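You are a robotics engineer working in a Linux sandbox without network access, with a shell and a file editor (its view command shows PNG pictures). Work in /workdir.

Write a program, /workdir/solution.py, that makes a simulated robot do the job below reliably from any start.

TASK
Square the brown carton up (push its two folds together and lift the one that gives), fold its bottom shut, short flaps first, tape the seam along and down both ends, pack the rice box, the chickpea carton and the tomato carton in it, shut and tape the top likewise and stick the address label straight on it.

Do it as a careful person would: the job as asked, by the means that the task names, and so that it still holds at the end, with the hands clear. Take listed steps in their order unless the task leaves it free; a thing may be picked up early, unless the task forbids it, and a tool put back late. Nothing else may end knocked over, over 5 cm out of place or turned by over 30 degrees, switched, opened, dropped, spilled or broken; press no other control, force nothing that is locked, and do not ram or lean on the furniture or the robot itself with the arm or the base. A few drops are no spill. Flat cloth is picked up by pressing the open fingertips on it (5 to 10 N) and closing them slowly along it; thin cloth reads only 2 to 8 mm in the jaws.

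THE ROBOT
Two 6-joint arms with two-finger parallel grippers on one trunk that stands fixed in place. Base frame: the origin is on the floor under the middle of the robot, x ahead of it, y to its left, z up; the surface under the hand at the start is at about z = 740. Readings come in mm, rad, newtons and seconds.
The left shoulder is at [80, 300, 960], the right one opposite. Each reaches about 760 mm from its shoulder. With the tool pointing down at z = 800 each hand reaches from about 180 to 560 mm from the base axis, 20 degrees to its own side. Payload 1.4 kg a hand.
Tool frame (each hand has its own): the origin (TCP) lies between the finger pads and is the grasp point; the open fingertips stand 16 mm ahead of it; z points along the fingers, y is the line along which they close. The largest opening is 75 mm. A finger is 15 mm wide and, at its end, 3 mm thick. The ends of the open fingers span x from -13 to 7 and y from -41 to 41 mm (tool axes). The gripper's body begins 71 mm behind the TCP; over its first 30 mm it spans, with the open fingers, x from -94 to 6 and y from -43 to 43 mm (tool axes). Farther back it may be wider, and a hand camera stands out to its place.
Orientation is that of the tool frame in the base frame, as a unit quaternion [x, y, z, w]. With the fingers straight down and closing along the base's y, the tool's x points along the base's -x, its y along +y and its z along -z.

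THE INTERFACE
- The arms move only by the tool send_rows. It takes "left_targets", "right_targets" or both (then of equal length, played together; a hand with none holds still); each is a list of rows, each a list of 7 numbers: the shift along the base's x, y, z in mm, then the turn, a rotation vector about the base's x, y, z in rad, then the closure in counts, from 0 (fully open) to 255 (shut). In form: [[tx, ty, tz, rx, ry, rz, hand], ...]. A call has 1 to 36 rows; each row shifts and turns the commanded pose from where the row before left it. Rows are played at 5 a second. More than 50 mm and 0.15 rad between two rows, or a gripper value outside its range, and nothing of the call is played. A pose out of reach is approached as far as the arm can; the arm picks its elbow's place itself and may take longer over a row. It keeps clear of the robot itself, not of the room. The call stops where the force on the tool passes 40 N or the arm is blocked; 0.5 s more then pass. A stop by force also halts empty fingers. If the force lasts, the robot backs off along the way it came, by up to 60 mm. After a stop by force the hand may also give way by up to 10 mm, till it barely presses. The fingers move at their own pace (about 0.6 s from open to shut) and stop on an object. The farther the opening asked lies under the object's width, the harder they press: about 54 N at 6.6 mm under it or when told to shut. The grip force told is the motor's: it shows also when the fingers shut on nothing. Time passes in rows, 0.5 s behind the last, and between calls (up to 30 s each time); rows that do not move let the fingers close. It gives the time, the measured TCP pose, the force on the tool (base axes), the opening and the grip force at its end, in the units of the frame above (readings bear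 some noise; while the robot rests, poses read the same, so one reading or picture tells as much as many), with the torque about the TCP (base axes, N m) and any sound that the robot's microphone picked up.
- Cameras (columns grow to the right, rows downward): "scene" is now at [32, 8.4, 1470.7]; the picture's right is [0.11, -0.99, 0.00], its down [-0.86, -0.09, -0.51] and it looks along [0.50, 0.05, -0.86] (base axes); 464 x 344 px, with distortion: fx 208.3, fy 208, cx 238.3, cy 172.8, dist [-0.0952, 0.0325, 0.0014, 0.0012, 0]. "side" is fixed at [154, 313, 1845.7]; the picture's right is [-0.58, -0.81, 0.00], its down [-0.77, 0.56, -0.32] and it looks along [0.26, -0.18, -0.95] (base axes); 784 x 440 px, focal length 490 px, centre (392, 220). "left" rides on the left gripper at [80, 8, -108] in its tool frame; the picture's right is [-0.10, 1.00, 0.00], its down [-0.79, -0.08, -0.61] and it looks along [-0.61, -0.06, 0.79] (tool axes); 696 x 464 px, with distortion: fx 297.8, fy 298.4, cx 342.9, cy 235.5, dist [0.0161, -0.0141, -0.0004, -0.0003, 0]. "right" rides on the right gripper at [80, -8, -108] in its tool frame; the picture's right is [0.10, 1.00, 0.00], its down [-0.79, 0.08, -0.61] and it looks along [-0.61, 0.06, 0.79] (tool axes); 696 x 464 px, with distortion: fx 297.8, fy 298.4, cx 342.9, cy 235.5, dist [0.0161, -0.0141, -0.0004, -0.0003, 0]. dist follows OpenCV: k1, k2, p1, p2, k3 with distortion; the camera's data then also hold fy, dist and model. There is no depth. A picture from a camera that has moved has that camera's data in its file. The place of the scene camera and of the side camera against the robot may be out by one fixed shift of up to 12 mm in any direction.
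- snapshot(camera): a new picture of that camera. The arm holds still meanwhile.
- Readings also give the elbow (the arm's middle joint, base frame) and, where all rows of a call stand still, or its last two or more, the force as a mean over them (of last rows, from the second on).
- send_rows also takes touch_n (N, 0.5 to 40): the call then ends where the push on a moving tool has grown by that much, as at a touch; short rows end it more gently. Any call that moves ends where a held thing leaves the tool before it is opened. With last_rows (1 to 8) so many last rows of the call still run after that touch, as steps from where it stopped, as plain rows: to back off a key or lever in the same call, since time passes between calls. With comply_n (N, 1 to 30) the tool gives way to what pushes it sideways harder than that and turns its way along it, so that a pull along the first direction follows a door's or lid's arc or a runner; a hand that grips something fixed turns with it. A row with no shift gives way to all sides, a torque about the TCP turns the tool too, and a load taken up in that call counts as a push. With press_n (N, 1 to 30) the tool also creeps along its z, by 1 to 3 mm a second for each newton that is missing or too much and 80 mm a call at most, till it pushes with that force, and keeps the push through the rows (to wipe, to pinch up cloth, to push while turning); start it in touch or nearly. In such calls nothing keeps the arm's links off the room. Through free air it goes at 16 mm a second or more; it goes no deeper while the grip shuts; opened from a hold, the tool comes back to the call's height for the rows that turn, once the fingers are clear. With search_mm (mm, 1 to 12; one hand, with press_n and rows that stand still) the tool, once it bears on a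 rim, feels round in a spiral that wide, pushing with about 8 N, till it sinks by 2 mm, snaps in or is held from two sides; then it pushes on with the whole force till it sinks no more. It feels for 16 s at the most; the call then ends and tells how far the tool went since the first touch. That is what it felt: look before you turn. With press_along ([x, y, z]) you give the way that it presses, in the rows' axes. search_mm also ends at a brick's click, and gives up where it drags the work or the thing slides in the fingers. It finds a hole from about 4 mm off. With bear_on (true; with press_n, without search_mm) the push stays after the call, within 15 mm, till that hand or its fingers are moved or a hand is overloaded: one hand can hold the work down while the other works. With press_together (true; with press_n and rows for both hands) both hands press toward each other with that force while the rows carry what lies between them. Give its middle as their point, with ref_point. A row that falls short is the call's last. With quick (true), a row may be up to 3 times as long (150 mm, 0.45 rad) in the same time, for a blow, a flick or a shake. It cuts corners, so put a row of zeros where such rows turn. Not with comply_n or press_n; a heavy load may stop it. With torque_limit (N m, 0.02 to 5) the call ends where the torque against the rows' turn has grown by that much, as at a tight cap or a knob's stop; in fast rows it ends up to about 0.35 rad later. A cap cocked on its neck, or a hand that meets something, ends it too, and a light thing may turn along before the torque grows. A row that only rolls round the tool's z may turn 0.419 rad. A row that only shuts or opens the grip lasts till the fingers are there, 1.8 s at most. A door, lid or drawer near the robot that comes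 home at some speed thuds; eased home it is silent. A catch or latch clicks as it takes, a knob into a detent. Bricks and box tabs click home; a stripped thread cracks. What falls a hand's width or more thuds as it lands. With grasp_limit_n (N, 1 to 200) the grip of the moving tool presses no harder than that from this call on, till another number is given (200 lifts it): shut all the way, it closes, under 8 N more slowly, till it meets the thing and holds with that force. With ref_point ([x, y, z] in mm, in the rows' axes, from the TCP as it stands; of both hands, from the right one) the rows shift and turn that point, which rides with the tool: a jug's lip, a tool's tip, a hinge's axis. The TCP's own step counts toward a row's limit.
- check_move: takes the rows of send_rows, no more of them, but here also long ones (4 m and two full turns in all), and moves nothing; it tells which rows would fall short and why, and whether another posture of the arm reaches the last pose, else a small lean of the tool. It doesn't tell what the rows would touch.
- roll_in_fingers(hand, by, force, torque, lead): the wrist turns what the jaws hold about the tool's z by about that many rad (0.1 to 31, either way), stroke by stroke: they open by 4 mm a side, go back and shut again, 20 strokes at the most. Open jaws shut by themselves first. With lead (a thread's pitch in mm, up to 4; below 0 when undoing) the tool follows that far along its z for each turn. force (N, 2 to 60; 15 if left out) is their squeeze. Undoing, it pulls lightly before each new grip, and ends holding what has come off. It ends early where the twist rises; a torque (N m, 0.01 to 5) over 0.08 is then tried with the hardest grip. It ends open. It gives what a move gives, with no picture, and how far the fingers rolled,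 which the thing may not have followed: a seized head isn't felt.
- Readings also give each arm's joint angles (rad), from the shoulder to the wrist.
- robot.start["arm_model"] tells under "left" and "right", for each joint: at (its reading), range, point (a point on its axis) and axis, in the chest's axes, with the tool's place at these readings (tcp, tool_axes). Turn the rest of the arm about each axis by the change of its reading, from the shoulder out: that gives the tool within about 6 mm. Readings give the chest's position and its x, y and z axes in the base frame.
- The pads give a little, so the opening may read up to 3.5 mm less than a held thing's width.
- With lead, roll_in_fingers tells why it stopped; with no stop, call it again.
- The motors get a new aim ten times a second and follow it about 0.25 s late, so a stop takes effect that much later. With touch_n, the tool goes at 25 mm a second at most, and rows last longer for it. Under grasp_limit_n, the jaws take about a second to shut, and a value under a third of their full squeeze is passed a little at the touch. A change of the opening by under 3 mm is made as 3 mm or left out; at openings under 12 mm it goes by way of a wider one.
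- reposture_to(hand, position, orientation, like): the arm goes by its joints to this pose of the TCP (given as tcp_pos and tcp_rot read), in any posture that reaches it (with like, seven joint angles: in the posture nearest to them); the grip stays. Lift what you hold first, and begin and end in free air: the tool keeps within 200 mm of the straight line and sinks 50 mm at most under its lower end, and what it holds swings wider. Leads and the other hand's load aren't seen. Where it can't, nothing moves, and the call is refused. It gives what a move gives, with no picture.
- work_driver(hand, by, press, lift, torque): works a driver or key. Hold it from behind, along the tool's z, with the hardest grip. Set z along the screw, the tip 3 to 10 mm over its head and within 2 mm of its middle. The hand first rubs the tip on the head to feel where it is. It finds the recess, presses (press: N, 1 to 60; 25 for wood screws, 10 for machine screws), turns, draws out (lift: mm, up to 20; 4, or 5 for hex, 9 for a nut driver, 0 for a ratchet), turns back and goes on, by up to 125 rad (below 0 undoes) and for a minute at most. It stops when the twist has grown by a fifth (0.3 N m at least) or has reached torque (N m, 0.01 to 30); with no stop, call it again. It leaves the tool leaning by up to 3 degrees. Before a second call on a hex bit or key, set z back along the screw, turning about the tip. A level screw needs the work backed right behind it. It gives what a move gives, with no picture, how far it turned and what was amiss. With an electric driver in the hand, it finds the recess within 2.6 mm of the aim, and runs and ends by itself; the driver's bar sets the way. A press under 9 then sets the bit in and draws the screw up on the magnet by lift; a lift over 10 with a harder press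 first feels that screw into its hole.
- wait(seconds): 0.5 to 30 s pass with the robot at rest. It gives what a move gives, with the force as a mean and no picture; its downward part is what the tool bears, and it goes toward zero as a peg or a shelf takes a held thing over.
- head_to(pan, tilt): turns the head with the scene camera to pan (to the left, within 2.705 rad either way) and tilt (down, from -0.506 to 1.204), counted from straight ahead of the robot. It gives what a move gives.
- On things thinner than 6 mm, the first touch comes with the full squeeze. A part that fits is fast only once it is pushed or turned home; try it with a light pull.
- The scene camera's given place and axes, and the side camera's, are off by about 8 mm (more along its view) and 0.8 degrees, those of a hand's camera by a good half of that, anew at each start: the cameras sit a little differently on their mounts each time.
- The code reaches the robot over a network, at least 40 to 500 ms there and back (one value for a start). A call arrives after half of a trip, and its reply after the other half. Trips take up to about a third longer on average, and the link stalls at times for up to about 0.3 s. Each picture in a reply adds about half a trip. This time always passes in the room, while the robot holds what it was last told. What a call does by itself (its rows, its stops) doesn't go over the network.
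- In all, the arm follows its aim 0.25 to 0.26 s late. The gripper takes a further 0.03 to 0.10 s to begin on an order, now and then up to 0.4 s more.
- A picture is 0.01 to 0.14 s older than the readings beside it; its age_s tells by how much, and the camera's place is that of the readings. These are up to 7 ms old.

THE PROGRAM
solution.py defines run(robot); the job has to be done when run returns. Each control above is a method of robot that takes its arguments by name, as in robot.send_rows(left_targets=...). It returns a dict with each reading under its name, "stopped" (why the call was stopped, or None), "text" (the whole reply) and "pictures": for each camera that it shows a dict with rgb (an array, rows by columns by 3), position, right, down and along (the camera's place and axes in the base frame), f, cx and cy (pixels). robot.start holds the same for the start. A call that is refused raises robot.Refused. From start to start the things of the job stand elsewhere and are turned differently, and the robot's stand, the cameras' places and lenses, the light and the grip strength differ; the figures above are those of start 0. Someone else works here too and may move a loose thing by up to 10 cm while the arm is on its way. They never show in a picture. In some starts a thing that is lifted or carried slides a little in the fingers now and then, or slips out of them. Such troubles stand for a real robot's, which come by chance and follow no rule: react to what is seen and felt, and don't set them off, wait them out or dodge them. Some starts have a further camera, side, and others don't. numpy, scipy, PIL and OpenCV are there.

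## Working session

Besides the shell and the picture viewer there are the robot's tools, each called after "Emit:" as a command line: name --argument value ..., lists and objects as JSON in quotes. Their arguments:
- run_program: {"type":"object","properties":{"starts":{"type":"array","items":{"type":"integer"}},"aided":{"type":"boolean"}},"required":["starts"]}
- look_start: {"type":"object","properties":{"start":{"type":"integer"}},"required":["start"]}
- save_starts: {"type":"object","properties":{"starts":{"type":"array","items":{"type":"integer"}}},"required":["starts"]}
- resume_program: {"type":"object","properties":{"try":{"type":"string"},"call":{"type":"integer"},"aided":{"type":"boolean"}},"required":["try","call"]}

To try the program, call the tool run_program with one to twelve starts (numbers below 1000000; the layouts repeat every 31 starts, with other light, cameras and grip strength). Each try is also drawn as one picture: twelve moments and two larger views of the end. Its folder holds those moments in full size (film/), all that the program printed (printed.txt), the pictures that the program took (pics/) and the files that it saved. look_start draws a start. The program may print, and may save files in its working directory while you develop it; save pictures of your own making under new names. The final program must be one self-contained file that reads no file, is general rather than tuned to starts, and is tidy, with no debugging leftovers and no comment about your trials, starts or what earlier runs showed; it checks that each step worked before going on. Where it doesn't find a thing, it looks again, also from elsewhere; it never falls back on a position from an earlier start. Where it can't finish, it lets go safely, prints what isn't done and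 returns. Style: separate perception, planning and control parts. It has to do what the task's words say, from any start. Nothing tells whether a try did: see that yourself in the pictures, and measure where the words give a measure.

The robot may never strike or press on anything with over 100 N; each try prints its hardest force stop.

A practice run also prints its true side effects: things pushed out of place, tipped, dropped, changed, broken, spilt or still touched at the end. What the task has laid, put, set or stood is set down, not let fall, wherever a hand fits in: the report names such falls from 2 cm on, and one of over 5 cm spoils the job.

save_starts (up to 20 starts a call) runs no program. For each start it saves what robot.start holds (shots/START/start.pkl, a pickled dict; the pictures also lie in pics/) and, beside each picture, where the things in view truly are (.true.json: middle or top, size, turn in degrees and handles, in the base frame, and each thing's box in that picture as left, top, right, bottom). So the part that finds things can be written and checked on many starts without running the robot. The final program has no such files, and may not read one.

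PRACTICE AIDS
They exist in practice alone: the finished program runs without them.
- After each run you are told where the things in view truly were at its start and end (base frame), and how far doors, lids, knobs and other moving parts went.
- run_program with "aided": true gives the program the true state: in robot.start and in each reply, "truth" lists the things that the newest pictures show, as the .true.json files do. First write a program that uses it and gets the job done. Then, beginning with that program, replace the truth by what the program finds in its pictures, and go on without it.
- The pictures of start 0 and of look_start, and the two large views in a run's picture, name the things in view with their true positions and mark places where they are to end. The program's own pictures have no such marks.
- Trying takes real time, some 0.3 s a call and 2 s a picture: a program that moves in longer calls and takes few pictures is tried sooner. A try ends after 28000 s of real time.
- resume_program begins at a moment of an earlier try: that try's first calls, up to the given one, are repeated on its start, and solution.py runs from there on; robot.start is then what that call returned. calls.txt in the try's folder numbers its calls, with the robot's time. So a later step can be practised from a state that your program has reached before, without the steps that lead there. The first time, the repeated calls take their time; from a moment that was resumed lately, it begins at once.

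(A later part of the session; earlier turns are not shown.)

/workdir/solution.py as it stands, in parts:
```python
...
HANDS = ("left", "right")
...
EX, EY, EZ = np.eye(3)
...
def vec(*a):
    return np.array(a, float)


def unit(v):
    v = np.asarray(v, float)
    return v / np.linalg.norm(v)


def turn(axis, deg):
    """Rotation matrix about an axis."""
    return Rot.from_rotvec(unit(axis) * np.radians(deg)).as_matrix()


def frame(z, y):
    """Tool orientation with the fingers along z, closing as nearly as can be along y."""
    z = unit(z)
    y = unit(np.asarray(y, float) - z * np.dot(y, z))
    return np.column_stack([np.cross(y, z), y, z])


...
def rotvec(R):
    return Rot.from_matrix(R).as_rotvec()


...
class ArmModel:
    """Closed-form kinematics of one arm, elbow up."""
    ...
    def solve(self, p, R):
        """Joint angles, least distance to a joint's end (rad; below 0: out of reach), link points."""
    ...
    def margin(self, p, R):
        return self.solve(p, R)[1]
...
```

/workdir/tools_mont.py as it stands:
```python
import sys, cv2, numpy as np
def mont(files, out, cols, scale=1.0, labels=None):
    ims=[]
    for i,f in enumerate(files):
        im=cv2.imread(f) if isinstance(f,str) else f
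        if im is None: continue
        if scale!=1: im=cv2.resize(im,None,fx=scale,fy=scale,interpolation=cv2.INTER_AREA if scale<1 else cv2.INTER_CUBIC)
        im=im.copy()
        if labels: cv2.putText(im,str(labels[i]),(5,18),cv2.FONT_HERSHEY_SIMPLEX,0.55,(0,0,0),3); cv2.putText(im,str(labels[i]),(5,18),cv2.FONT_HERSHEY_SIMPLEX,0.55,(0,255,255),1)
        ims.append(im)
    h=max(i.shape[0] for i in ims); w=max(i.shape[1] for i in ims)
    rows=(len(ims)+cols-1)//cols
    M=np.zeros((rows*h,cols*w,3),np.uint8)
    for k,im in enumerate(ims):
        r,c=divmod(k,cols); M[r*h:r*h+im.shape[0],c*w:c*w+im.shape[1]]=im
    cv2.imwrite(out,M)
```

Emit:
run_program --starts '[0]'

```text
start 0: the program ran to its end; ended at 70 s after 51 calls; force stops 0; side effects: none; picture: runs/004_start0/film.png
truly, at the start (base frame, mm): brown carton middle [349.0, 141.0, 742.0], turned -77.0 degrees; rice box middle [352.0, 550.0, 760.0], turned -122.0 degrees; brown carton inside top [306.0, 131.0, 828.0], turned -77.0 degrees; chickpea carton middle [375.0, 377.0, 761.0], turned -141.0 degrees; tomato carton middle [418.0, -387.0, 759.0], turned 99.0 degrees; address label middle [545.0, 368.0, 815.0], turned -123.0 degrees; brown carton back bottom flap middle [295.0, -46.0, 752.0], turned to 0.0 degrees (shut 90.0, open 0.0); brown carton back wall middle [386.0, -25.0, 752.0], turned to 178.0 degrees (shut 90.0, open 0.0); brown carton front bottom flap middle [258.0, 120.0, 742.0], turned to 0.0 degrees (shut 90.0, open 0.0); brown carton left bottom flap middle [254.0, 155.0, 749.0], turned to 0.0 degrees (shut 90.0, open 0.0); brown carton left wall middle [342.0, 175.0, 749.0], turned to 2.0 degrees (shut 90.0, open 0.0); brown carton back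 top flap middle [478.0, -5.0, 752.0], turned to 0.0 degrees (shut 90.0, open 0.0); brown carton left top flap middle [429.0, 194.0, 749.0], turned to 0.0 degrees (shut 90.0, open 0.0); brown carton front top flap middle [441.0, 161.0, 742.0], turned to 0.0 degrees (shut 90.0, open 0.0); red tape gun middle [491.0, -219.0, 769.0], turned 7.0 degrees; label feeder middle [566.0, 353.0, 777.0], turned -123.0 degrees
truly, at the end (base frame, mm): brown carton middle [349.0, 141.0, 742.0], turned -77.0 degrees; rice box middle [352.0, 550.0, 760.0], turned -122.0 degrees; brown carton inside top [306.0, 131.0, 828.0], turned -77.0 degrees; chickpea carton middle [375.0, 377.0, 761.0], turned -141.0 degrees; tomato carton middle [418.0, -387.0, 759.0], turned 99.0 degrees; address label middle [545.0, 368.0, 815.0], turned -123.0 degrees; brown carton left top flap middle [429.0, 194.0, 749.0], turned to 0.0 degrees (shut 90.0, open 0.0); brown carton left wall middle [342.0, 175.0, 749.0], turned to 2.0 degrees (shut 90.0, open 0.0); label feeder middle [566.0, 353.0, 777.0], turned -123.0 degrees; brown carton front top flap middle [441.0, 161.0, 742.0], turned to 0.0 degrees (shut 90.0, open 0.0); brown carton left bottom flap middle [254.0, 155.0, 749.0], turned to 0.0 degrees (shut 90.0, open 0.0); brown carton front bottom flap middle [258.0, 120.0, 742.0], turned to 0.0 degrees (shut 90.0, open 0.0); brown carton right bottom flap middle [306.0, -79.0, 745.0], turned to -0.0 degrees (shut 90.0, open 0.0); red tape gun middle [491.0, -219.0, 769.0], turned 7.0 degrees; brown carton back bottom flap middle [295.0, -46.0, 752.0], turned to 0.0 degrees (shut 90.0, open 0.0); brown carton back top flap middle [478.0, -5.0, 752.0], turned to 0.0 degrees (shut 90.0, open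 0.0)
truly, parts that move: brown carton back bottom flap turns from 90 (shut) to 0 (open) degrees: 0 at the start, 0 to 0 on the way, 0 at the end; brown carton back wall turns from 90 (shut) to 0 (open) degrees: 178 at the start, 178 to 178 on the way, 178 at the end; brown carton front bottom flap turns from 90 (shut) to 0 (open) degrees: 0 at the start, 0 to 0 on the way, 0 at the end; brown carton left bottom flap turns from 90 (shut) to 0 (open) degrees: 0 at the start, 0 to 0 on the way, 0 at the end; brown carton left wall turns from 90 (shut) to 0 (open) degrees: 2 at the start, 2 to 2 on the way, 2 at the end; brown carton back top flap turns from 90 (shut) to 0 (open) degrees: 0 at the start, 0 to 0 on the way, 0 at the end; brown carton left top flap turns from 90 (shut) to 0 (open) degrees: 0 at the start, 0 to 0 on the way, 0 at the end; brown carton front top flap turns from 90 (shut) to 0 (open) degrees: 0 at the start, 0 to 0 on the way, 0 at the end
-111.4  -63.6   71.3] [-2.3 -7.7 14.1] F [0.7, -0.2, 1.2] op 0.0  
36  r cmd [ 330. -330.  790.] err [-111.4  -63.5   71.2] [-2.3 -7.7 14.1] F [0.4, 1.0, 0.9] op 0.0  
37  r cmd [ 330. -330.  765.] err [-112.6  -63.    70.9] [-2.1 -7.7 14.3] F [-0.4, 0.8, 0.3] op 0.0  
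38  r cmd [ 330. -330.  758.] err [-111.5  -63.1   70.5] [-2.2 -7.8 14.4] F [-0.5, -0.2, 0.3] op 0.0  
39  r cmd [ 330. -330.  754.] err [-111.5  -63.    70.5] [-2.1 -7.7 14.4] F [0.6, -0.7, -0.6] op 0.0  
40  r cmd [ 330. -330.  750.] err [-112.2  -63.4   70.7] [-2.2 -7.7 14.1] F [-0.2, 0.3, 0.0] op 0.0  
41  r cmd [ 330. -330.  746.] err [-112.1  -63.3   71.1] [-2.2 -7.7 14.1] F [0.0, 0.3, 0.0] op 0.0  
42  r cmd [ 330. -330.  742.] err [-112.6  -63.5   70.5] [-2.2 -7.7 14.3] F [-0.9, 0.5, -0.5] op 0.0  
43  r cmd [ 330. -330.  738.] err [-112.   -63.9   71. ] [-2.2 -7.7 14.3] F [0.1, 1.0, 0.5] op 0.0  
44  r cmd [ 330. -330.  738.] err [-112.   -63.9   70.9] [-2.2 -7.7 14.3] F [0.4, 0.7, -0.2] op 0.0  
45  r cmd [ 330. -330.  738.] err [-112.   -63.8   70.9] [-2.2 -7.7 14.3] F [0.3, -0.2, 0.7] op 0.0  
46  r cmd [ 330. -330.  738.] err [-112.1  -63.8   70.9] [-2.2 -7.7 14.3] F [-0.6, 0.4, 0.4] op 0.0  
47  r cmd [ 330. -330.  790.] err [-112.5  -63.4   70.6] [-2.2 -7.7 14.3] F [0.0, 0.4, -0.7] op 0.0  
48  r cmd [ 330. -330.  730.] err [-112.2  -63.2   72. ] [-2.2 -7.8 14.3] F [1.1, 0.0, 1.3] op 0.0  
clock: 66.0
left_tcp_pos: [401.2, 298.9, 950.0]
left_tcp_rot: [0.001, 1.0, 0.001, 0.002]
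left_ft_force: [-0.6, 0.1, 0.8]
left_ft_torque: [-0.01, -0.02, -0.02]
left_opening: 0.0
left_gripper_force: 41.7
left_joint angles: [0.003, 0.438, 0.0, 1.405, 1.293, 1.573, 0.002]
left_elbow: [192.1, 300.0, 1199.1]
right_tcp_pos: [217.8, -393.2, 802.0]
right_tcp_rot: [-0.124, 0.99, -0.019, 0.068]
right_ft_force: [1.1, 0.0, 1.3]
right_ft_torque: [-0.04, 0.03, -0.01]
right_opening: 0.0
right_gripper_force: 39.5
right_joint angles: [-0.419, -0.058, 0.0, 2.651, 0.412, 1.532, -0.667]
right_elbow: [64.0, -302.1, 1224.1]
right joints allow a turn about the tool's z of: [1.92, -1.396]
chest position: [0.1, -0.1, 960.0]
chest axes: [[1.0, 0.0, 0.0], [0.0, 1.0, 0.0], [0.0, 0.0, 1.0]]
head pan, tilt: [0.106, 1.04]
49  r cmd [ 330. -330.  730.] err [-112.6  -62.9   71.5] [-2.1 -7.7 14.4] F [-0.3, 0.7, 0.3] op 0.0  
50  r cmd [ 330. -330.  730.] err [-112.7  -62.9   71.5] [-2.1 -7.7 14.4] F [0.6, -0.4, 0.3] op 0.0  
51  r cmd [ 330. -330.  790.] err [-112.6  -63.3   69.8] [-2.1 -7.7 14.3] F [-0.4, 1.1, 0.3] op 0.0
```

```bash
cd /workdir/runs/004_start0; head -24 printed.txt | cut -c1-260; ls pics/*.png; cd /workdir;  python3 -c "
from tools_mont import *
import glob
f=sorted(glob.glob('runs/004_start0/pics/0*_right.png'))[1:]
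mont([cv2.imread(x)[::-1,::-1] for x in f],'v/a.png',3,0.95,[x[-13:] for x in f])
"
```

```text
1  l cmd [300. 400. 950.] err [-1.9  0.6  0.8] [0.1 0.1 0.1] F [-0.3, -0.7, 0.3] op 74.9  
2  r cmd [ 526.   -7. 1052.] err [-1.9 -0.7  0.6] [0.1 0.  0.1] F [-2.2, -2.3, -2.1] op 0.0  
4  r cmd [ 626.  -58. 1048.] err [-0.9  0.2 -1.5] [-0.1  0.1 -0.2] F [2.6, 1.7, 1.2] op 0.0  
UNREACH right [ 628.70574653   64.12373414 1048.34996109] [0.63952075 1.07984823 0.24017101 0.89932291 1.22056174 0.23982638]
6  r cmd [ 629.   64. 1048.] err [ -2.2 -87.    0.1] [ 0.6 -0.4 -4. ] F [-1.8, -1.2, 0.1] op 0.0  ['right hand out of reach, approached as far as the arm can: row 2 (row 2: the arm is stretched; short by 26.0 mm and 0.017 rad)']
8  r cmd [ 400. -150.  950.] err [ -2.7 -89.5   0.7] [-3.6  0.  -2.9] F [2.5, -0.2, 0.2] op 74.9  
UNREACH right [ 535.99955939 -219.          883.45775866] [0.14429142 1.31427619 0.24017101 1.81946828 1.6042378  0.14038889]
9  r cmd [ 536. -219.  883.] err [-75.2 -52.4  36.3] [-4.  -7.5 -2.2] F [-2.1, 0.4, -0.7] op 74.9  ['right hand out of reach, approached as far as the arm can: row 3 (row 3: joint 4 at its end (1 is at the shoulder); short by 20.0 mm and 0.035 rad)']
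UNREACH right [ 590.62144003 -205.          828.74246835] [0.15397875 1.42221346 0.24017101 1.71120511 1.60646668 0.14982195]
11  r cmd [ 591. -205.  829.] err [-111.1  -61.3   70.1] [-3.8 -7.8 -2.1] F [-3.7, -0.5, -0.6] op 74.9  ['right hand out of reach, approached as far as the arm can: row 2 (row 2: joint 4 at its end (1 is at the shoulder); short by 27.0 mm and 0.0 rad)']
13  r cmd [ 471. -225.  829.] err [-113.4  -59.5   69.5] [-3.8 -7.2 -2.2] F [2.0, -0.7, -0.5] op 74.9  
15  r cmd [ 550. -245.  842.] err [-113.6  -62.7   70.5] [ 4.9 -6.3 -3.6] F [1.3, -0.5, 0.2] op 74.9  
17  r cmd [ 527. -203.  841.] err [-112.   -62.3   71.5] [-4.9 -6.2 -3.2] F [1.8, 0.4, -0.1] op 74.9  
19  r cmd [ 400. -150.  950.] err [-112.4  -62.4   70.5] [-3.2 -7.7 -3.2] F [-0.7, -0.9, -0.7] op 74.9  
20  r cmd [380. -20. 860.] err [-112.   -62.9   70.6] [-3.  -7.6 -2.8] F [-1.0, -1.7, -0.6] op 74.9  
21  l cmd [ 384.  144. 1014.] err [0.2 0.3 2.1] [0.2 0.1 0.4] F [-1.9, -0.8, -0.9] op 74.9  
UNREACH right [380. -20. 860.] [0.63545299 0.55750036 1.59181232 0.99227997 1.57079633 2.20624932]
23  r cmd [380. -20. 860.] err [-110.4  -62.5   70.1] [-7.9  1.7 14.3] F [0.8, 0.5, 0.0] op 74.9  ['right hand out of reach, approached as far as the arm can: row 12 (row 12: joint 6 at its end (1 is at the shoulder); short by 1.0 mm and 0.07 rad)']
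26  r cmd [380. -20. 860.] err [-111.   -63.3   69.7] [-2.1 -7.9 13.9] F [0.0, 1.5, 0.9] op 0.0  
28  l cmd [400. 300. 950.] err [ 0.7 -2.4 -0.6] [-0.1 -0.3 -0.2] F [-2.3, -0.6, -0.9] op 74.9  
29  r cmd [ 400. -300.  950.] err [-111.3  -62.5   70.9] [-2.1 -7.9 14.1] F [-1.1, 0.1, -1.3] op 0.0  
30  l cmd [312. 265. 832.] err [ 0.2 -0.9  0.6] [-0.2 -0.   0.2] F [1.9, 1.3, 0.4] op 74.9  
32  l cmd [400. 300. 950.] err [ 0.9 -1.6 -0.2] [ 0.  -0.2 -0.2] F [-1.9, -0.6, -0.4] op 0.0  
33  r cmd [ 330. -330.  790.] err [-111.2  -63.6   71.3] [-2.2 -7.8 14.1] F [0.7, 0.3, 1.0] op 0.0  
pics/000_left.png
pics/000_right.png
pics/000_scene.png
pics/000_side.png
pics/003_right.png
pics/006_right.png
pics/008_right.png
pics/012_right.png
pics/014_right.png
pics/016_right.png
pics/019_right.png
pics/021_right.png
pics/026_left.png
pics/029_left.png
pics/030_scene.png
pics/032_left.png
pics/038_left.png
```

View /workdir/v/a.png

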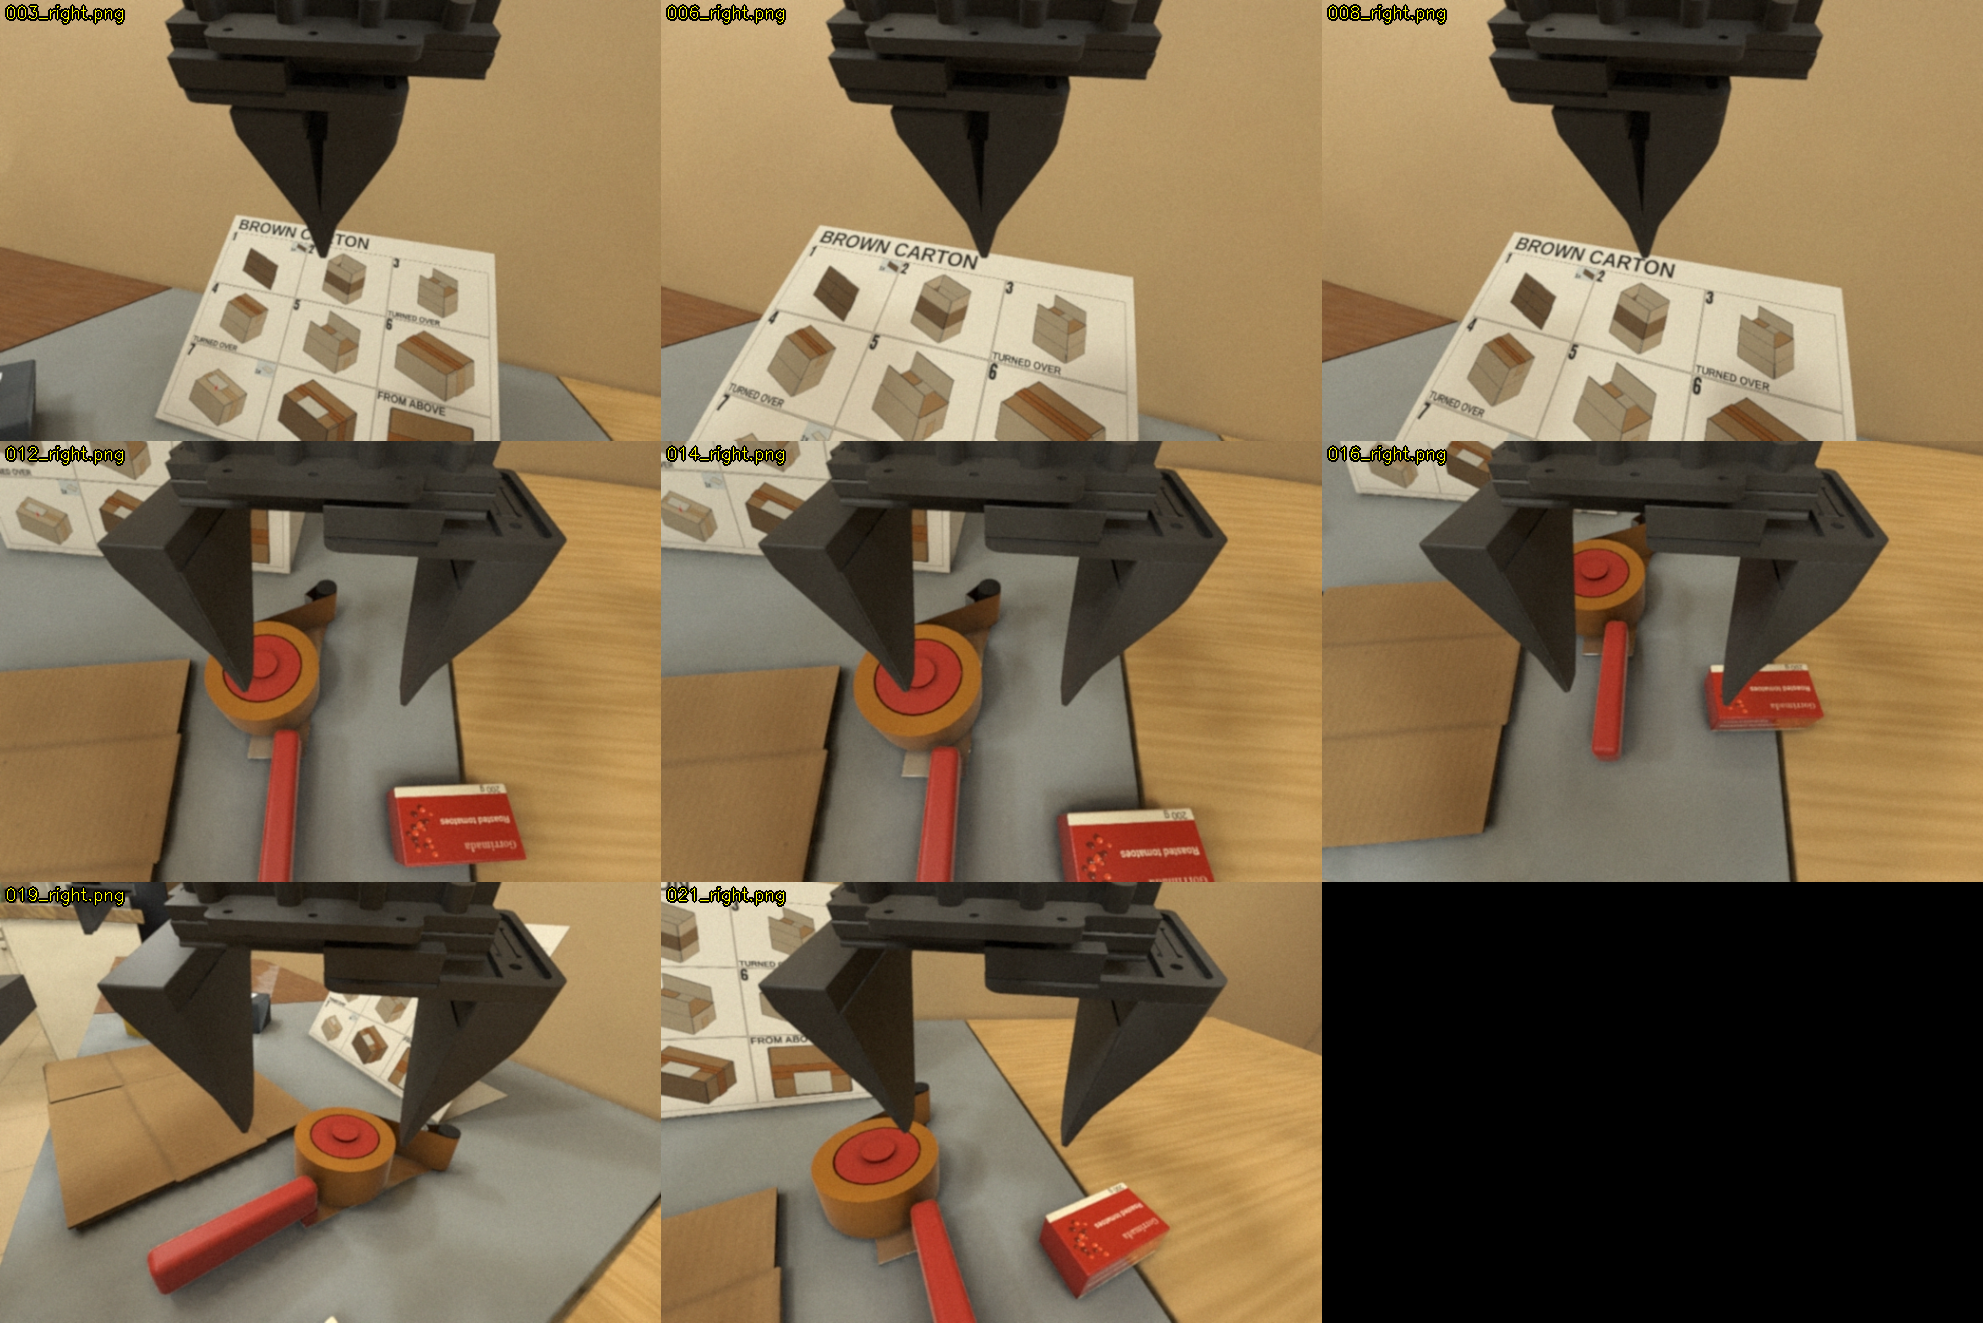

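```bash
cd /workdir;  python3 -c "
from tools_mont import *
import glob
f=sorted(glob.glob('runs/004_start0/pics/0*_left.png'))[1:]
mont([cv2.imread(x)[::-1,::-1] for x in f],'v/a.png',2,1.1,[x[-13:] for x in f])
"
```

```text
(no output)
```

View /workdir/v/a.png

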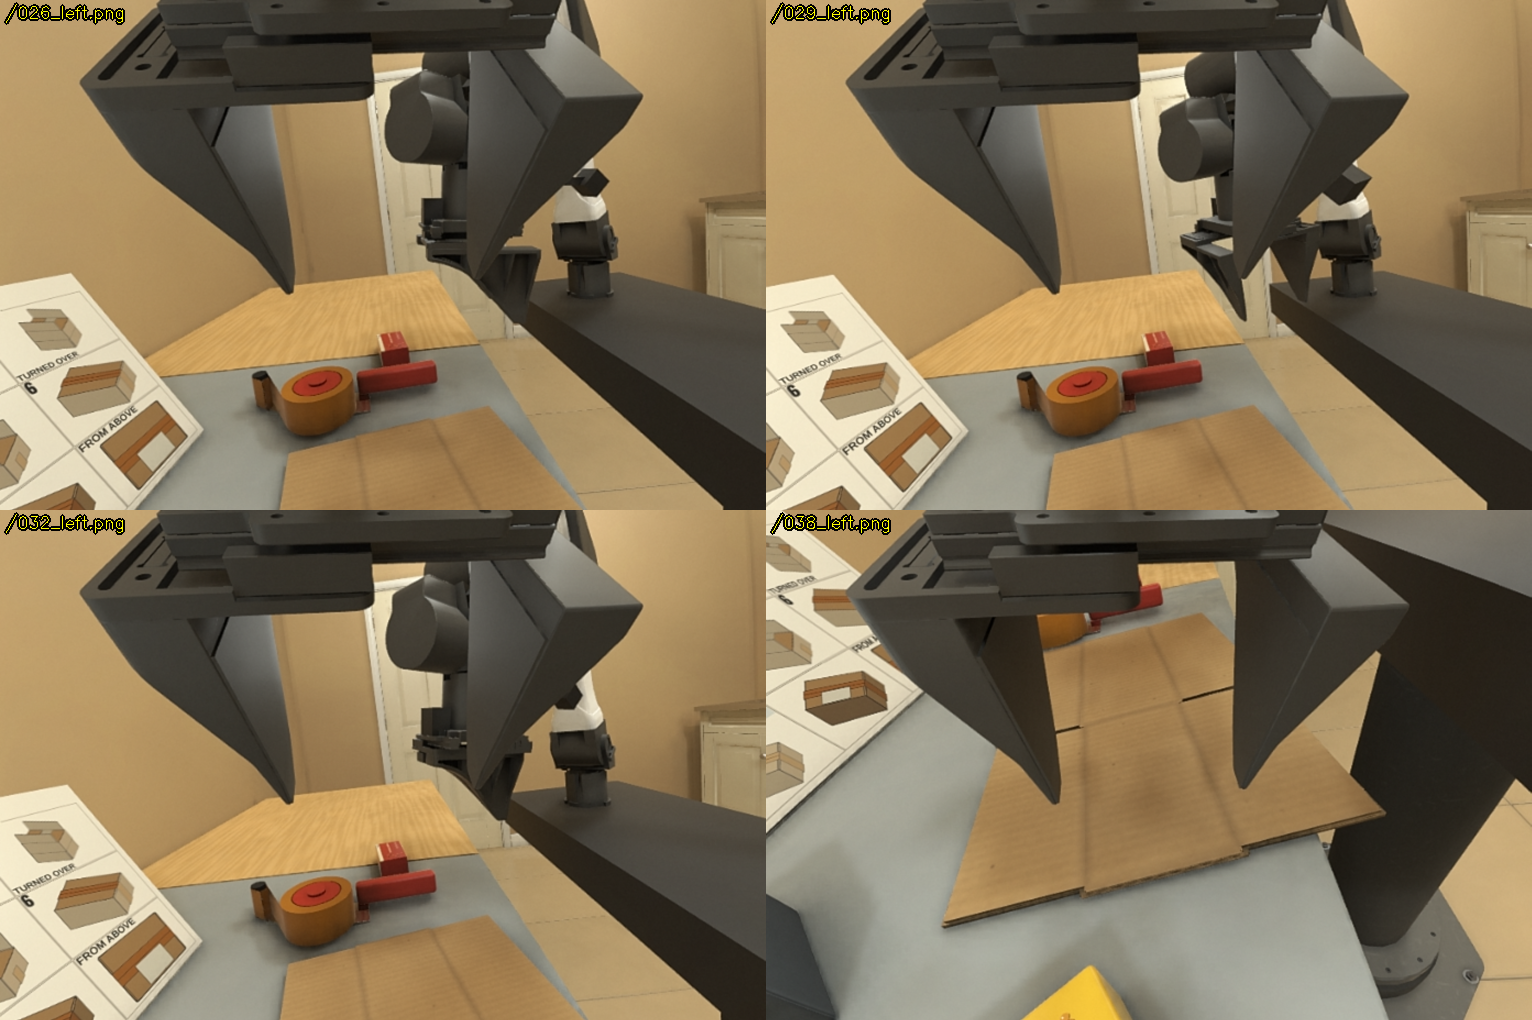

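```bash
cd /workdir; cat > src/20_control.py <<'E'


# ---------------------------------------------------------------- control

class Failure(Exception):
    """A step that could not be finished."""


class Hands:
    """Plays pose paths on both arms and keeps track of the commanded poses."""

    def __init__(self, robot):
        self.robot = robot
        self.read = robot.start
        self.model = {h: ArmModel(h) for h in HANDS}
        self.aim = {h: self.pose(h) for h in HANDS}
        self.closure = {h: 0 if self.opening(h) > 70 else 255 for h in HANDS}
        self.short = False

    def pose(self, hand):
        return (np.array(self.read[hand + "_tcp_pos"], float),
                Rot.from_quat(self.read[hand + "_tcp_rot"]).as_matrix())

    def force(self, hand):
        return np.array(self.read[hand + "_ft_force"], float)

    def opening(self, hand):
        return float(self.read[hand + "_opening"])

    def set_opening(self, hand, mm):
        """The opening that the next rows of this hand ask for."""
        self.closure[hand] = int(np.clip(round(255 * (1 - mm / 75.0)), 0, 255))

    def rows(self, paths, speed, spin):
        """Rows for each hand; the hands pass their waypoints together."""
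        rows = {h: [] for h in paths}
        at = {h: self.aim[h] for h in paths}
        for k in range(max(len(p) for p in paths.values())):
            steps = {}
            for h, path in paths.items():
                p, R = path[min(k, len(path) - 1)][:2]
                R = at[h][1] if R is None else R
                steps[h] = np.concatenate([p - at[h][0], rotvec(R @ at[h][1].T)])
                at[h] = (np.asarray(p, float), R)
            n = max(max(np.linalg.norm(s[:3]) / min(speed / 5, 48), np.linalg.norm(s[3:]) / min(spin / 5, 0.145))
                    for s in steps.values())
            n = max(1, int(np.ceil(n - 1e-6)))
            for h, s in steps.items():
                rows[h] += [s / n] * n
        return rows

    def play(self, paths, speed=200.0, spin=0.7, rest=0, **options):
        """Moves the hands through lists of (position, orientation). True if it went all the way."""
        rows = self.rows(paths, speed, spin)
        for h in rows:
            rows[h] += [np.zeros(6)] * rest
        count = len(next(iter(rows.values())))
        for first in range(0, count, 36):
            part = {h: r[first:first + 36] for h, r in rows.items()}
            self.read = self.robot.send_rows(**options, **{
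                h + "_targets": [[float(x) for x in row] + [self.closure[h]] for row in r] for h, r in part.items()})
            self.short = "out of reach" in self.read["text"]
            ended = bool(self.read["stopped"]) or self.short
            for h, r in part.items():
                if ended or "press_n" in options or "comply_n" in options:
                    self.aim[h] = self.pose(h)
                else:
                    p, R = self.aim[h]
                    for row in r:
                        p, R = p + row[:3], Rot.from_rotvec(row[3:]).as_matrix() @ R
                    self.aim[h] = (p, R)
            self.trace(part)  # DEV
            if ended:
                return False
        return True

    def go(self, hand, p, R=None, **options):
        return self.play({hand: [(np.asarray(p, float), R)]}, **options)

    def shift(self, hand, d, **options):
        return self.go(hand, self.aim[hand][0] + d, **options)

    def grip(self, hand, mm, **options):
        """Opens or shuts the fingers where they are; gives the opening."""
        self.set_opening(hand, mm)
        self.shift(hand, np.zeros(3), **options)
        return self.opening(hand)

    def picture(self, camera):
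        reply = self.robot.snapshot(camera=camera)
        self.seen(camera, reply)  # DEV
        return reply["pictures"][camera]
E
cat > dev.py <<'E'


# ---- development hooks
import pickle, os, sys
np.set_printoptions(precision=1, suppress=True, linewidth=200)
DEV = dict(n=0, truth={}, log=[])
def _trace(s, part):
    DEV['n'] += 1
    o = s.read
    extra = [l for l in o['text'].split('\n') if not l.startswith(('clock', 'left_', 'right_', 'chest', 'head pan')) and 'joints allow' not in l]
    out = '%3d t%5.1f' % (DEV['n'], o['clock'])
    for h in part:
        p, R = s.pose(h)
        out += ' | %s %s e%s r%s F%s o%.1f' % (h[0], np.round(s.aim[h][0]).astype(int), p - s.aim[h][0], np.round(np.degrees(rotvec(R @ s.aim[h][1].T))).astype(int), np.round(s.force(h)).astype(int), s.opening(h))
    print(out.replace('  ', ' ').replace('[ ', '['), ' ; '.join(extra)[:300])
    DEV['log'].append((DEV['n'], {k: v for k, v in o.items() if k not in ('pictures', 'text')}, dict(s.aim)))
def _seen(s, camera, reply):
    DEV['n'] += 1
    for t in reply.get('truth', []) or []:
        DEV['truth'][t['name']] = t
    DEV['last_truth'] = {t['name']: t for t in reply.get('truth', []) or []}
    pic = reply['pictures'][camera]
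    cv2.imwrite('p%03d_%s.jpg' % (DEV['n'], camera), pic['rgb'][:, :, ::-1] if camera in ('scene', 'side') else pic['rgb'][::-1, ::-1, ::-1], [1, 92])
    pickle.dump(dict(pic=pic, truth=DEV['last_truth'], read={k: v for k, v in s.read.items() if k not in ('pictures', 'text', 'arm_model')}), open('p%03d_%s.pkl' % (DEV['n'], camera), 'wb'))
    print('%3d picture %s' % (DEV['n'], camera))
Hands.trace = _trace
Hands.seen = _seen
def camR(along, right=(0, 1, 0)):
    return frame(along, right) @ frame([-0.61, 0, 0.79], [0, 1, 0]).T
def look(H, h, target, along, dist, right=(0, 1, 0)):
    R = camR(along, right); c = np.array(target) - unit(along) * dist
    p = c - R @ vec(80, 0, -108)
    if H.model[h].margin(p, R) < 0: print('UNREACH look', p, H.model[h].solve(p, R)[0]); return
    H.go(h, p, R); return H.picture(h)
def carton_state(H, cam='side'):
    H.picture(cam)
    T = DEV['last_truth']
    s = ' '.join('%s=%d' % (''.join(w[0] for w in n.split()[2:]), t['now']) for n, t in sorted(T.items()) if 'now' in t)
    for n in ('brown carton', 'brown carton inside', 'red tape gun'):
        if n in T: s += ' | %s %s yaw %s tilt %s' % (n[-6:], T[n].get('centre', T[n].get('top')), T[n]['yaw'], T[n].get('tilt'))
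    s += ' | ' + ' '.join(n for n in T if 'tape' in n and 'gun' not in n)
    print('    ', s)
    return T
E
cat > e.py <<'E'
def run(robot):
    H=Hands(robot)
    H.set_opening('right',0)
    H.go('right',[400,-200,930],frame([0.3,0,-1],EY))
    r=vec(630,-218,769)
    look(H,'right',r+vec(0,-60,30),[1,0.2,-0.75],200,right=[-0.2,1,0])
    look(H,'right',r+vec(20,0,45),[0.75,0.6,-0.75],190,right=[-0.6,0.75,0])
    look(H,'right',r+vec(0,30,45),[0.4,0.9,-0.6],190,right=[-0.9,0.4,0])
    H.go('right',[400,-200,930],frame([0.3,0,-1],EY))
    H.set_opening('right',75)
    y=np.radians(7); u=vec(np.cos(y),np.sin(y),0); v=np.cross(EZ,u)
    R=frame(-EZ,v)
    H.go('right',[400,-247,830],R); H.picture('right')
    H.go('right',[405,-247,766],R); H.picture('right')
    H.grip('right',0)
    H.shift('right',vec(0,0,120),rest=2); carton_state(H)
    H.picture('right')
    H.go('right',[330,-130,900],turn(EZ,55)@R,rest=2); carton_state(H); H.picture('scene')
    p,Rr=H.pose('right'); r=p+turn(EZ,55)@u*215+turn(EZ,55)@v*3
    print(r)
    H.set_opening('left',0)
    H.go('left',[380,260,960])
    look(H,'left',r+vec(0,0,50),[0.3,-1,-0.5],200,right=[1,0.3,0])
    look(H,'left',r+vec(0,0,50),[0.3,-1,-0.1],190,right=[1,0.3,0])
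    look(H,'left',r+vec(0,0,50),[0.8,-0.6,-0.3],200,right=[0.6,0.8,0])
    H.go('left',[380,300,960])
    # gun upright, handle level
    H.go('right',[330,-130,900],turn(turn(EZ,55)@u,-60)@turn(EZ,55)@R,rest=2); carton_state(H); H.picture('scene')
    look(H,'left',r+vec(0,0,50),[0.3,-1,-0.5],200,right=[1,0.3,0])
    look(H,'left',r+vec(0,0,50),[0.8,-0.6,-0.3],200,right=[0.6,0.8,0])
    H.go('left',[380,300,960])
    H.go('right',[330,-130,900],turn(turn(EZ,55)@u,45)@turn(EZ,55)@R,rest=2); carton_state(H); H.picture('scene')
    look(H,'left',r+vec(0,0,50),[0.3,-1,-0.5],200,right=[1,0.3,0])
    look(H,'left',r+vec(0,0,50),[0.8,-0.6,-0.3],200,right=[0.6,0.8,0])
    H.go('left',[380,330,960],frame(-EZ,EY))
    H.go('left',[300,300,790]);
    for z in (762,756,752,748,744,740,740,740): H.go('left',[300,300,z],rest=2)
    H.go('left',[300,300,790],rest=2)
    H.go('left',[300,300,730],touch_n=4); print(H.read['stopped'])
    for i in range(2): H.shift('left',vec(0,0,0),rest=2)
    H.go('left',[300,300,790],rest=2)
E
cat > mk.sh <<'E'
#!/bin/bash
cd /workdir; cat src/*.py dev.py e.py > solution.py; python3 -m py_compile solution.py
E
chmod +x mk.sh; ./mk.sh
```

```text
(no output)
```

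Emit:
run_program --starts '[0]' --aided true

```text
start 0: the program ran to its end; ended at 57 s after 53 calls; force stops 3, the hardest at 58 N; side effects: kit gun is still touched; picture: runs/005_start0/film.png
truly, at the start (base frame, mm): brown carton middle [349.0, 141.0, 742.0], turned -77.0 degrees; rice box middle [352.0, 550.0, 760.0], turned -122.0 degrees; brown carton inside top [306.0, 131.0, 828.0], turned -77.0 degrees; chickpea carton middle [375.0, 377.0, 761.0], turned -141.0 degrees; tomato carton middle [418.0, -387.0, 759.0], turned 99.0 degrees; address label middle [545.0, 368.0, 815.0], turned -123.0 degrees; brown carton back bottom flap middle [295.0, -46.0, 752.0], turned to 0.0 degrees (shut 90.0, open 0.0); brown carton back wall middle [386.0, -25.0, 752.0], turned to 178.0 degrees (shut 90.0, open 0.0); brown carton front bottom flap middle [258.0, 120.0, 742.0], turned to 0.0 degrees (shut 90.0, open 0.0); brown carton left bottom flap middle [254.0, 155.0, 749.0], turned to 0.0 degrees (shut 90.0, open 0.0); brown carton left wall middle [342.0, 175.0, 749.0], turned to 2.0 degrees (shut 90.0, open 0.0); brown carton back top flap middle [478.0, -5.0, 752.0], turned to 0.0 degrees (shut 90.0, open 0.0); brown carton left top flap middle [429.0, 194.0, 749.0], turned to 0.0 degrees (shut 90.0, open 0.0); brown carton front top flap middle [441.0, 161.0, 742.0], turned to 0.0 degrees (shut 90.0, open 0.0); red tape gun middle [491.0, -219.0, 769.0], turned 7.0 degrees; label feeder middle [566.0, 353.0, 777.0], turned -123.0 degrees
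truly, at the end (base frame, mm): rice box middle [352.0, 550.0, 760.0], turned -122.0 degrees; brown carton inside top [306.0, 131.0, 828.0], turned -77.0 degrees; chickpea carton middle [375.0, 377.0, 761.0], turned -141.0 degrees; tomato carton middle [418.0, -387.0, 759.0], turned 99.0 degrees; address label middle [545.0, 368.0, 815.0], turned -123.0 degrees; red tape gun middle [375.0, -66.0, 883.0], turned 65.0 degrees; brown carton left wall middle [342.0, 175.0, 749.0], turned to 2.0 degrees (shut 90.0, open 0.0); brown carton left bottom flap middle [254.0, 155.0, 749.0], turned to 0.0 degrees (shut 90.0, open 0.0); brown carton right bottom flap middle [306.0, -79.0, 745.0], turned to -0.0 degrees (shut 90.0, open 0.0); brown carton right wall middle [394.0, -60.0, 745.0], turned to 2.0 degrees (shut 90.0, open 0.0); brown carton left top flap middle [429.0, 194.0, 749.0], turned to 0.0 degrees (shut 90.0, open 0.0); brown carton back bottom flap middle [295.0, -46.0, 752.0], turned to 0.0 degrees (shut 90.0, open 0.0); brown carton back wall middle [386.0, -25.0, 752.0], turned to 178.0 degrees (shut 90.0, open 0.0); brown carton front bottom flap middle [258.0, 120.0, 742.0], turned to 0.0 degrees (shut 90.0, open 0.0); brown carton front top flap middle [441.0, 161.0, 742.0], turned to 0.0 degrees (shut 90.0, open 0.0); brown carton right top flap middle [482.0, -40.0, 745.0], turned to -0.0 degrees (shut 90.0, open 0.0)
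truly, parts that move: brown carton back bottom flap turns from 90 (shut) to 0 (open) degrees: 0 at the start, 0 to 0 on the way, 0 at the end; brown carton back wall turns from 90 (shut) to 0 (open) degrees: 178 at the start, 178 to 178 on the way, 178 at the end; brown carton front bottom flap turns from 90 (shut) to 0 (open) degrees: 0 at the start, 0 to 0 on the way, 0 at the end; brown carton left bottom flap turns from 90 (shut) to 0 (open) degrees: 0 at the start, 0 to 0 on the way, 0 at the end; brown carton left wall turns from 90 (shut) to 0 (open) degrees: 2 at the start, 2 to 2 on the way, 2 at the end; brown carton back top flap turns from 90 (shut) to 0 (open) degrees: 0 at the start, 0 to 0 on the way, 0 at the end; brown carton left top flap turns from 90 (shut) to 0 (open) degrees: 0 at the start, 0 to 0 on the way, 0 at the end; brown carton front top flap turns from 90 (shut) to 0 (open) degrees: 0 at the start, 0 to 0 on the way, 0 at the end
)
 33 picture side
     bbf=0 btf=0 bw=178 ftf=0 ltf=0 lw=2 rbf=0 rtf=0 rw=2 | inside [306.0, 131.0, 828.0] yaw -77.0 tilt None | pe gun [361.0, -51.0, 905.0] yaw 65.0 tilt 35 | 
 34 picture scene
 35 t 36.2 | l [409 115 974] e[-0.5 -0.8 2. ] r[0 0 0] F[-2 1 -1] o0.0 
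 36 picture left
 37 t 37.9 | l [375 95 964] e[0.7 0.2 1. ] r[0 0 0] F[0 1 0] o0.0 
 38 picture left
 39 t 40.0 | l [380 330 960] e[0.1 0.3 0.5] r[0 0 0] F[-2 0 -1] o0.0 
 40 t 41.6 | l [300 300 790] e[1.8 0.7 0.8] r[0 0 0] F[1 0 0] o0.0 
 41 t 42.8 | l [300 300 762] e[0.2 -0.7 0.9] r[0 0 0] F[1 0 1] o0.0 
 42 t 44.0 | l [300 300 756] e[0.1 -0.2 1.6] r[0 0 0] F[0 0 0] o0.0 
 43 t 45.1 | l [300 300 752] e[-0.2 -0.2 3.2] r[0 0 0] F[0 0 10] o0.0 
 44 t 46.3 | l [300 300 748] e[-1.5 -0.2 6.6] r[0 1 0] F[1 0 26] o0.0 
 45 t 47.5 | l [300 300 744] e[-4.9 -0.5 8. ] r[0 2 0] F[2 1 30] o0.0 
 46 t 48.5 | l [296 299 755] e[0. 0. 0.] r[0 0 0] F[2 -1 18] o1.2 stops so far: 1, the hardest at 43 N ; stopped in row 3 (left hand): the force on the tool passed its limit at 43 N (the readings are from after the stop); the commanded pose is now the measured one
 47 t 49.5 | l [291 298 756] e[0. 0. 0.] r[0 0 0] F[2 1 11] o0.0 stops so far: 2, the hardest at 58 N ; stopped in row 2 (left hand): the force on the tool passed its limit at 58 N (the readings are from after the stop); the commanded pose is now the measured one
 48 t 50.5 | l [285 299 757] e[0. 0. 0.] r[0 0 0] F[1 0 9] o0.0 stops so far: 3, the hardest at 58 N ; stopped in row 2 (left hand): the force on the tool passed its limit at 48 N (the readings are from after the stop); the commanded pose is now the measured one
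 49 t 51.6 | l [300 300 790] e[1.9 -0.2 -2.6] r[0 -1 0] F[0 0 -1] o0.0 stops so far: 3, the hardest at 58 N
 50 t 53.9 | l [303 300 757] e[0. 0. 0.] r[0 0 0] F[1 -1 0] o0.0 stops so far: 3, the hardest at 58 N ; stopped in row 2 (left hand): the force on the tool changed by as much as was asked; the commanded pose now lies on the row's line, as far along as the tool got
stopped in row 2 (left hand): the force on the tool changed by as much as was asked; the commanded pose now lies on the row's line, as far along as the tool got
 51 t 55.1 | l [303 300 757] e[0.3 0.5 0.1] r[0 0 0] F[0 0 1] o0.0 stops so far: 3, the hardest at 58 N
 52 t 56.3 | l [303 300 757] e[0.4 0.5 0.1] r[0 0 0] F[0 0 1] o0.0 stops so far: 3, the hardest at 58 N
 53 t 57.4 | l [300 300 790] e[-0.3 1.3 -2.4] r[0 0 0] F[0 0 -1] o0.0 stops so far: 3, the hardest at 58 N
```

```bash
cd /workdir; head -48 runs/005_start0/printed.txt | cut -c1-200; cat > show.py <<'E'
import sys,glob,os,re
from tools_mont import *
# usage: show.py run cols scale pattern...
run=sys.argv[1]
d=sorted(glob.glob('/workdir/runs/*'),key=lambda s:s)[-1] if run=='last' else glob.glob('/workdir/runs/%s*'%run)[0]
cols=int(sys.argv[2]); sc=float(sys.argv[3]); fs=[]
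for p in sys.argv[4:]:
    if p.isdigit(): fs+=sorted(glob.glob(d+'/p%03d_*.jpg'%int(p)))
    elif re.fullmatch(r'\d+-\d+',p):
        a,b=map(int,p.split('-')); fs+=[f for f in sorted(glob.glob(d+'/p*_*.jpg')) if a<=int(os.path.basename(f)[1:4])<=b]
    else: fs+=sorted(glob.glob(d+'/'+p))
mont(fs,'/workdir/v/a.png',cols,sc,[os.path.basename(f)[:-4] for f in fs]); print(d,len(fs))
E
python3 show.py last 3 0.95 'p*_right.jpg'
```

```text
 1 t 2.1 | r [400 -200 930] e[-1.5 -0.1 0.4] r[0 0 0] F[-1 0 -1] o0.0 
 2 t 3.9 | r [577 -289 836] e[1.2 -1.6 1.9] r[0 0 0] F[-4 0 0] o0.0 
  3 picture right
UNREACH look [ 614.5 -246.4  846.1] [ 0.1  1.3  0.2  1.4  1.7 -0.6]
UNREACH look [ 610.1 -232.7  840.6] [ 0.1  1.3  0.2  1.4  1.9 -1. ]
 4 t 5.8 | r [400 -200 930] e[0.  0.7 -0.1] r[0 0 0] F[1 0 0] o0.0 
 5 t 7.0 | r [400 -247 830] e[1.1 -0.6 0. ] r[0 0 0] F[-1 0 1] o74.9 
  6 picture right
 7 t 8.1 | r [405 -247 766] e[1.3 -1.2 1.3] r[0 0 0] F[-2 -1 0] o74.9 
  8 picture right
 9 t 9.8 | r [405 -247 766] e[1.2 -1.9 1.1] r[0 0 0] F[-1 1 2] o21.8 
 10 t 11.3 | r [405 -247 886] e[-4.4 -0.5 -1.9] r[0 1 0] F[0 0 -6] o21.8 
 11 picture side
     bbf=0 btf=0 bw=178 fbf=0 lbf=0 ltf=0 lw=2 rbf=0 rw=2 | carton [349.0, 141.0, 742.0] yaw -77.0 tilt 0 | inside [306.0, 131.0, 828.0] yaw -77.0 tilt None | pe gun [484.0, -217.0, 882.0] yaw 11.0 ti
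 12 picture right
 13 t 14.0 | r [330 -130 900] e[-2.1 -4.1 -2.1] r[-1 1 0] F[1 0 -4] o21.8 
 14 picture side
     bbf=0 btf=0 bw=178 fbf=0 lbf=0 lw=2 rbf=0 rtf=0 rw=2 | carton [349.0, 141.0, 742.0] yaw -77.0 tilt 0 | inside [306.0, 131.0, 828.0] yaw -77.0 tilt None | pe gun [350.0, -49.0, 895.0] yaw 66.0 til
 15 picture scene
[426.2  57.1 897.9]
 16 t 15.6 | l [380 260 960] e[-3.7 0.3 -0.6] r[0 0 0] F[-2 0 0] o0.0 
 17 t 18.2 | l [409 115 974] e[-1.  0.6 0.5] r[0 0 0] F[-1 2 0] o0.0 
 18 picture left
 19 t 19.5 | l [410 110 951] e[0.2 0.6 -0.1] r[0 0 0] F[2 0 0] o0.0 
 20 picture left
 21 t 21.2 | l [375 95 964] e[0.7 -0.6 0.3] r[0 0 0] F[-1 2 0] o0.0 
 22 picture left
 23 t 23.1 | l [380 300 960] e[0.7 0.7 -0.6] r[0 0 0] F[2 0 0] o0.0 
 24 t 25.6 | r [330 -130 900] e[-4.7 -3. -5. ] r[-1 3 1] F[0 -2 -5] o21.8 
 25 picture side
     bbf=0 btf=0 bw=178 ftf=0 ltf=0 lw=2 rbf=0 rtf=0 rw=2 | inside [306.0, 131.0, 828.0] yaw -77.0 tilt None | pe gun [356.0, -55.0, 869.0] yaw 65.0 tilt 57 | 
 26 picture scene
 27 t 27.5 | l [409 115 974] e[0.7 0.9 2. ] r[0 0 0] F[-2 1 0] o0.0 
 28 picture left
 29 t 29.2 | l [375 95 964] e[0.3 0.4 0.4] r[0 0 0] F[-1 0 -1] o0.0 
 30 picture left
 31 t 31.1 | l [380 300 960] e[1. 2.4 0.5] r[0 0 0] F[-2 0 -1] o0.0 
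 32 t 34.4 | r [332 -136 894] e[0. 0. 0.] r[0 0 0] F[-1 1 -4] o21.8 right hand out of reach, approached as far as the arm can: row 14 (row 14: joint 4 at its end (1 is at the shoulder); short by 1.0 m
 33 picture side
     bbf=0 btf=0 bw=178 ftf=0 ltf=0 lw=2 rbf=0 rtf=0 rw=2 | inside [306.0, 131.0, 828.0] yaw -77.0 tilt None | pe gun [361.0, -51.0, 905.0] yaw 65.0 tilt 35 | 
 34 picture scene
 35 t 36.2 | l [409 115 974] e[-0.5 -0.8 2. ] r[0 0 0] F[-2 1 -1] o0.0 
 36 picture left
 37 t 37.9 | l [375 95 964] e[0.7 0.2 1. ] r[0 0 0] F[0 1 0] o0.0 
 38 picture left
 39 t 40.0 | l [380 330 960] e[0.1 0.3 0.5] r[0 0 0] F[-2 0 -1] o0.0 
 40 t 41.6 | l [300 300 790] e[1.8 0.7 0.8] r[0 0 0] F[1 0 0] o0.0 
 41 t 42.8 | l [300 300 762] e[0.2 -0.7 0.9] r[0 0 0] F[1 0 1] o0.0 
/workdir/runs/005_start0 4
```

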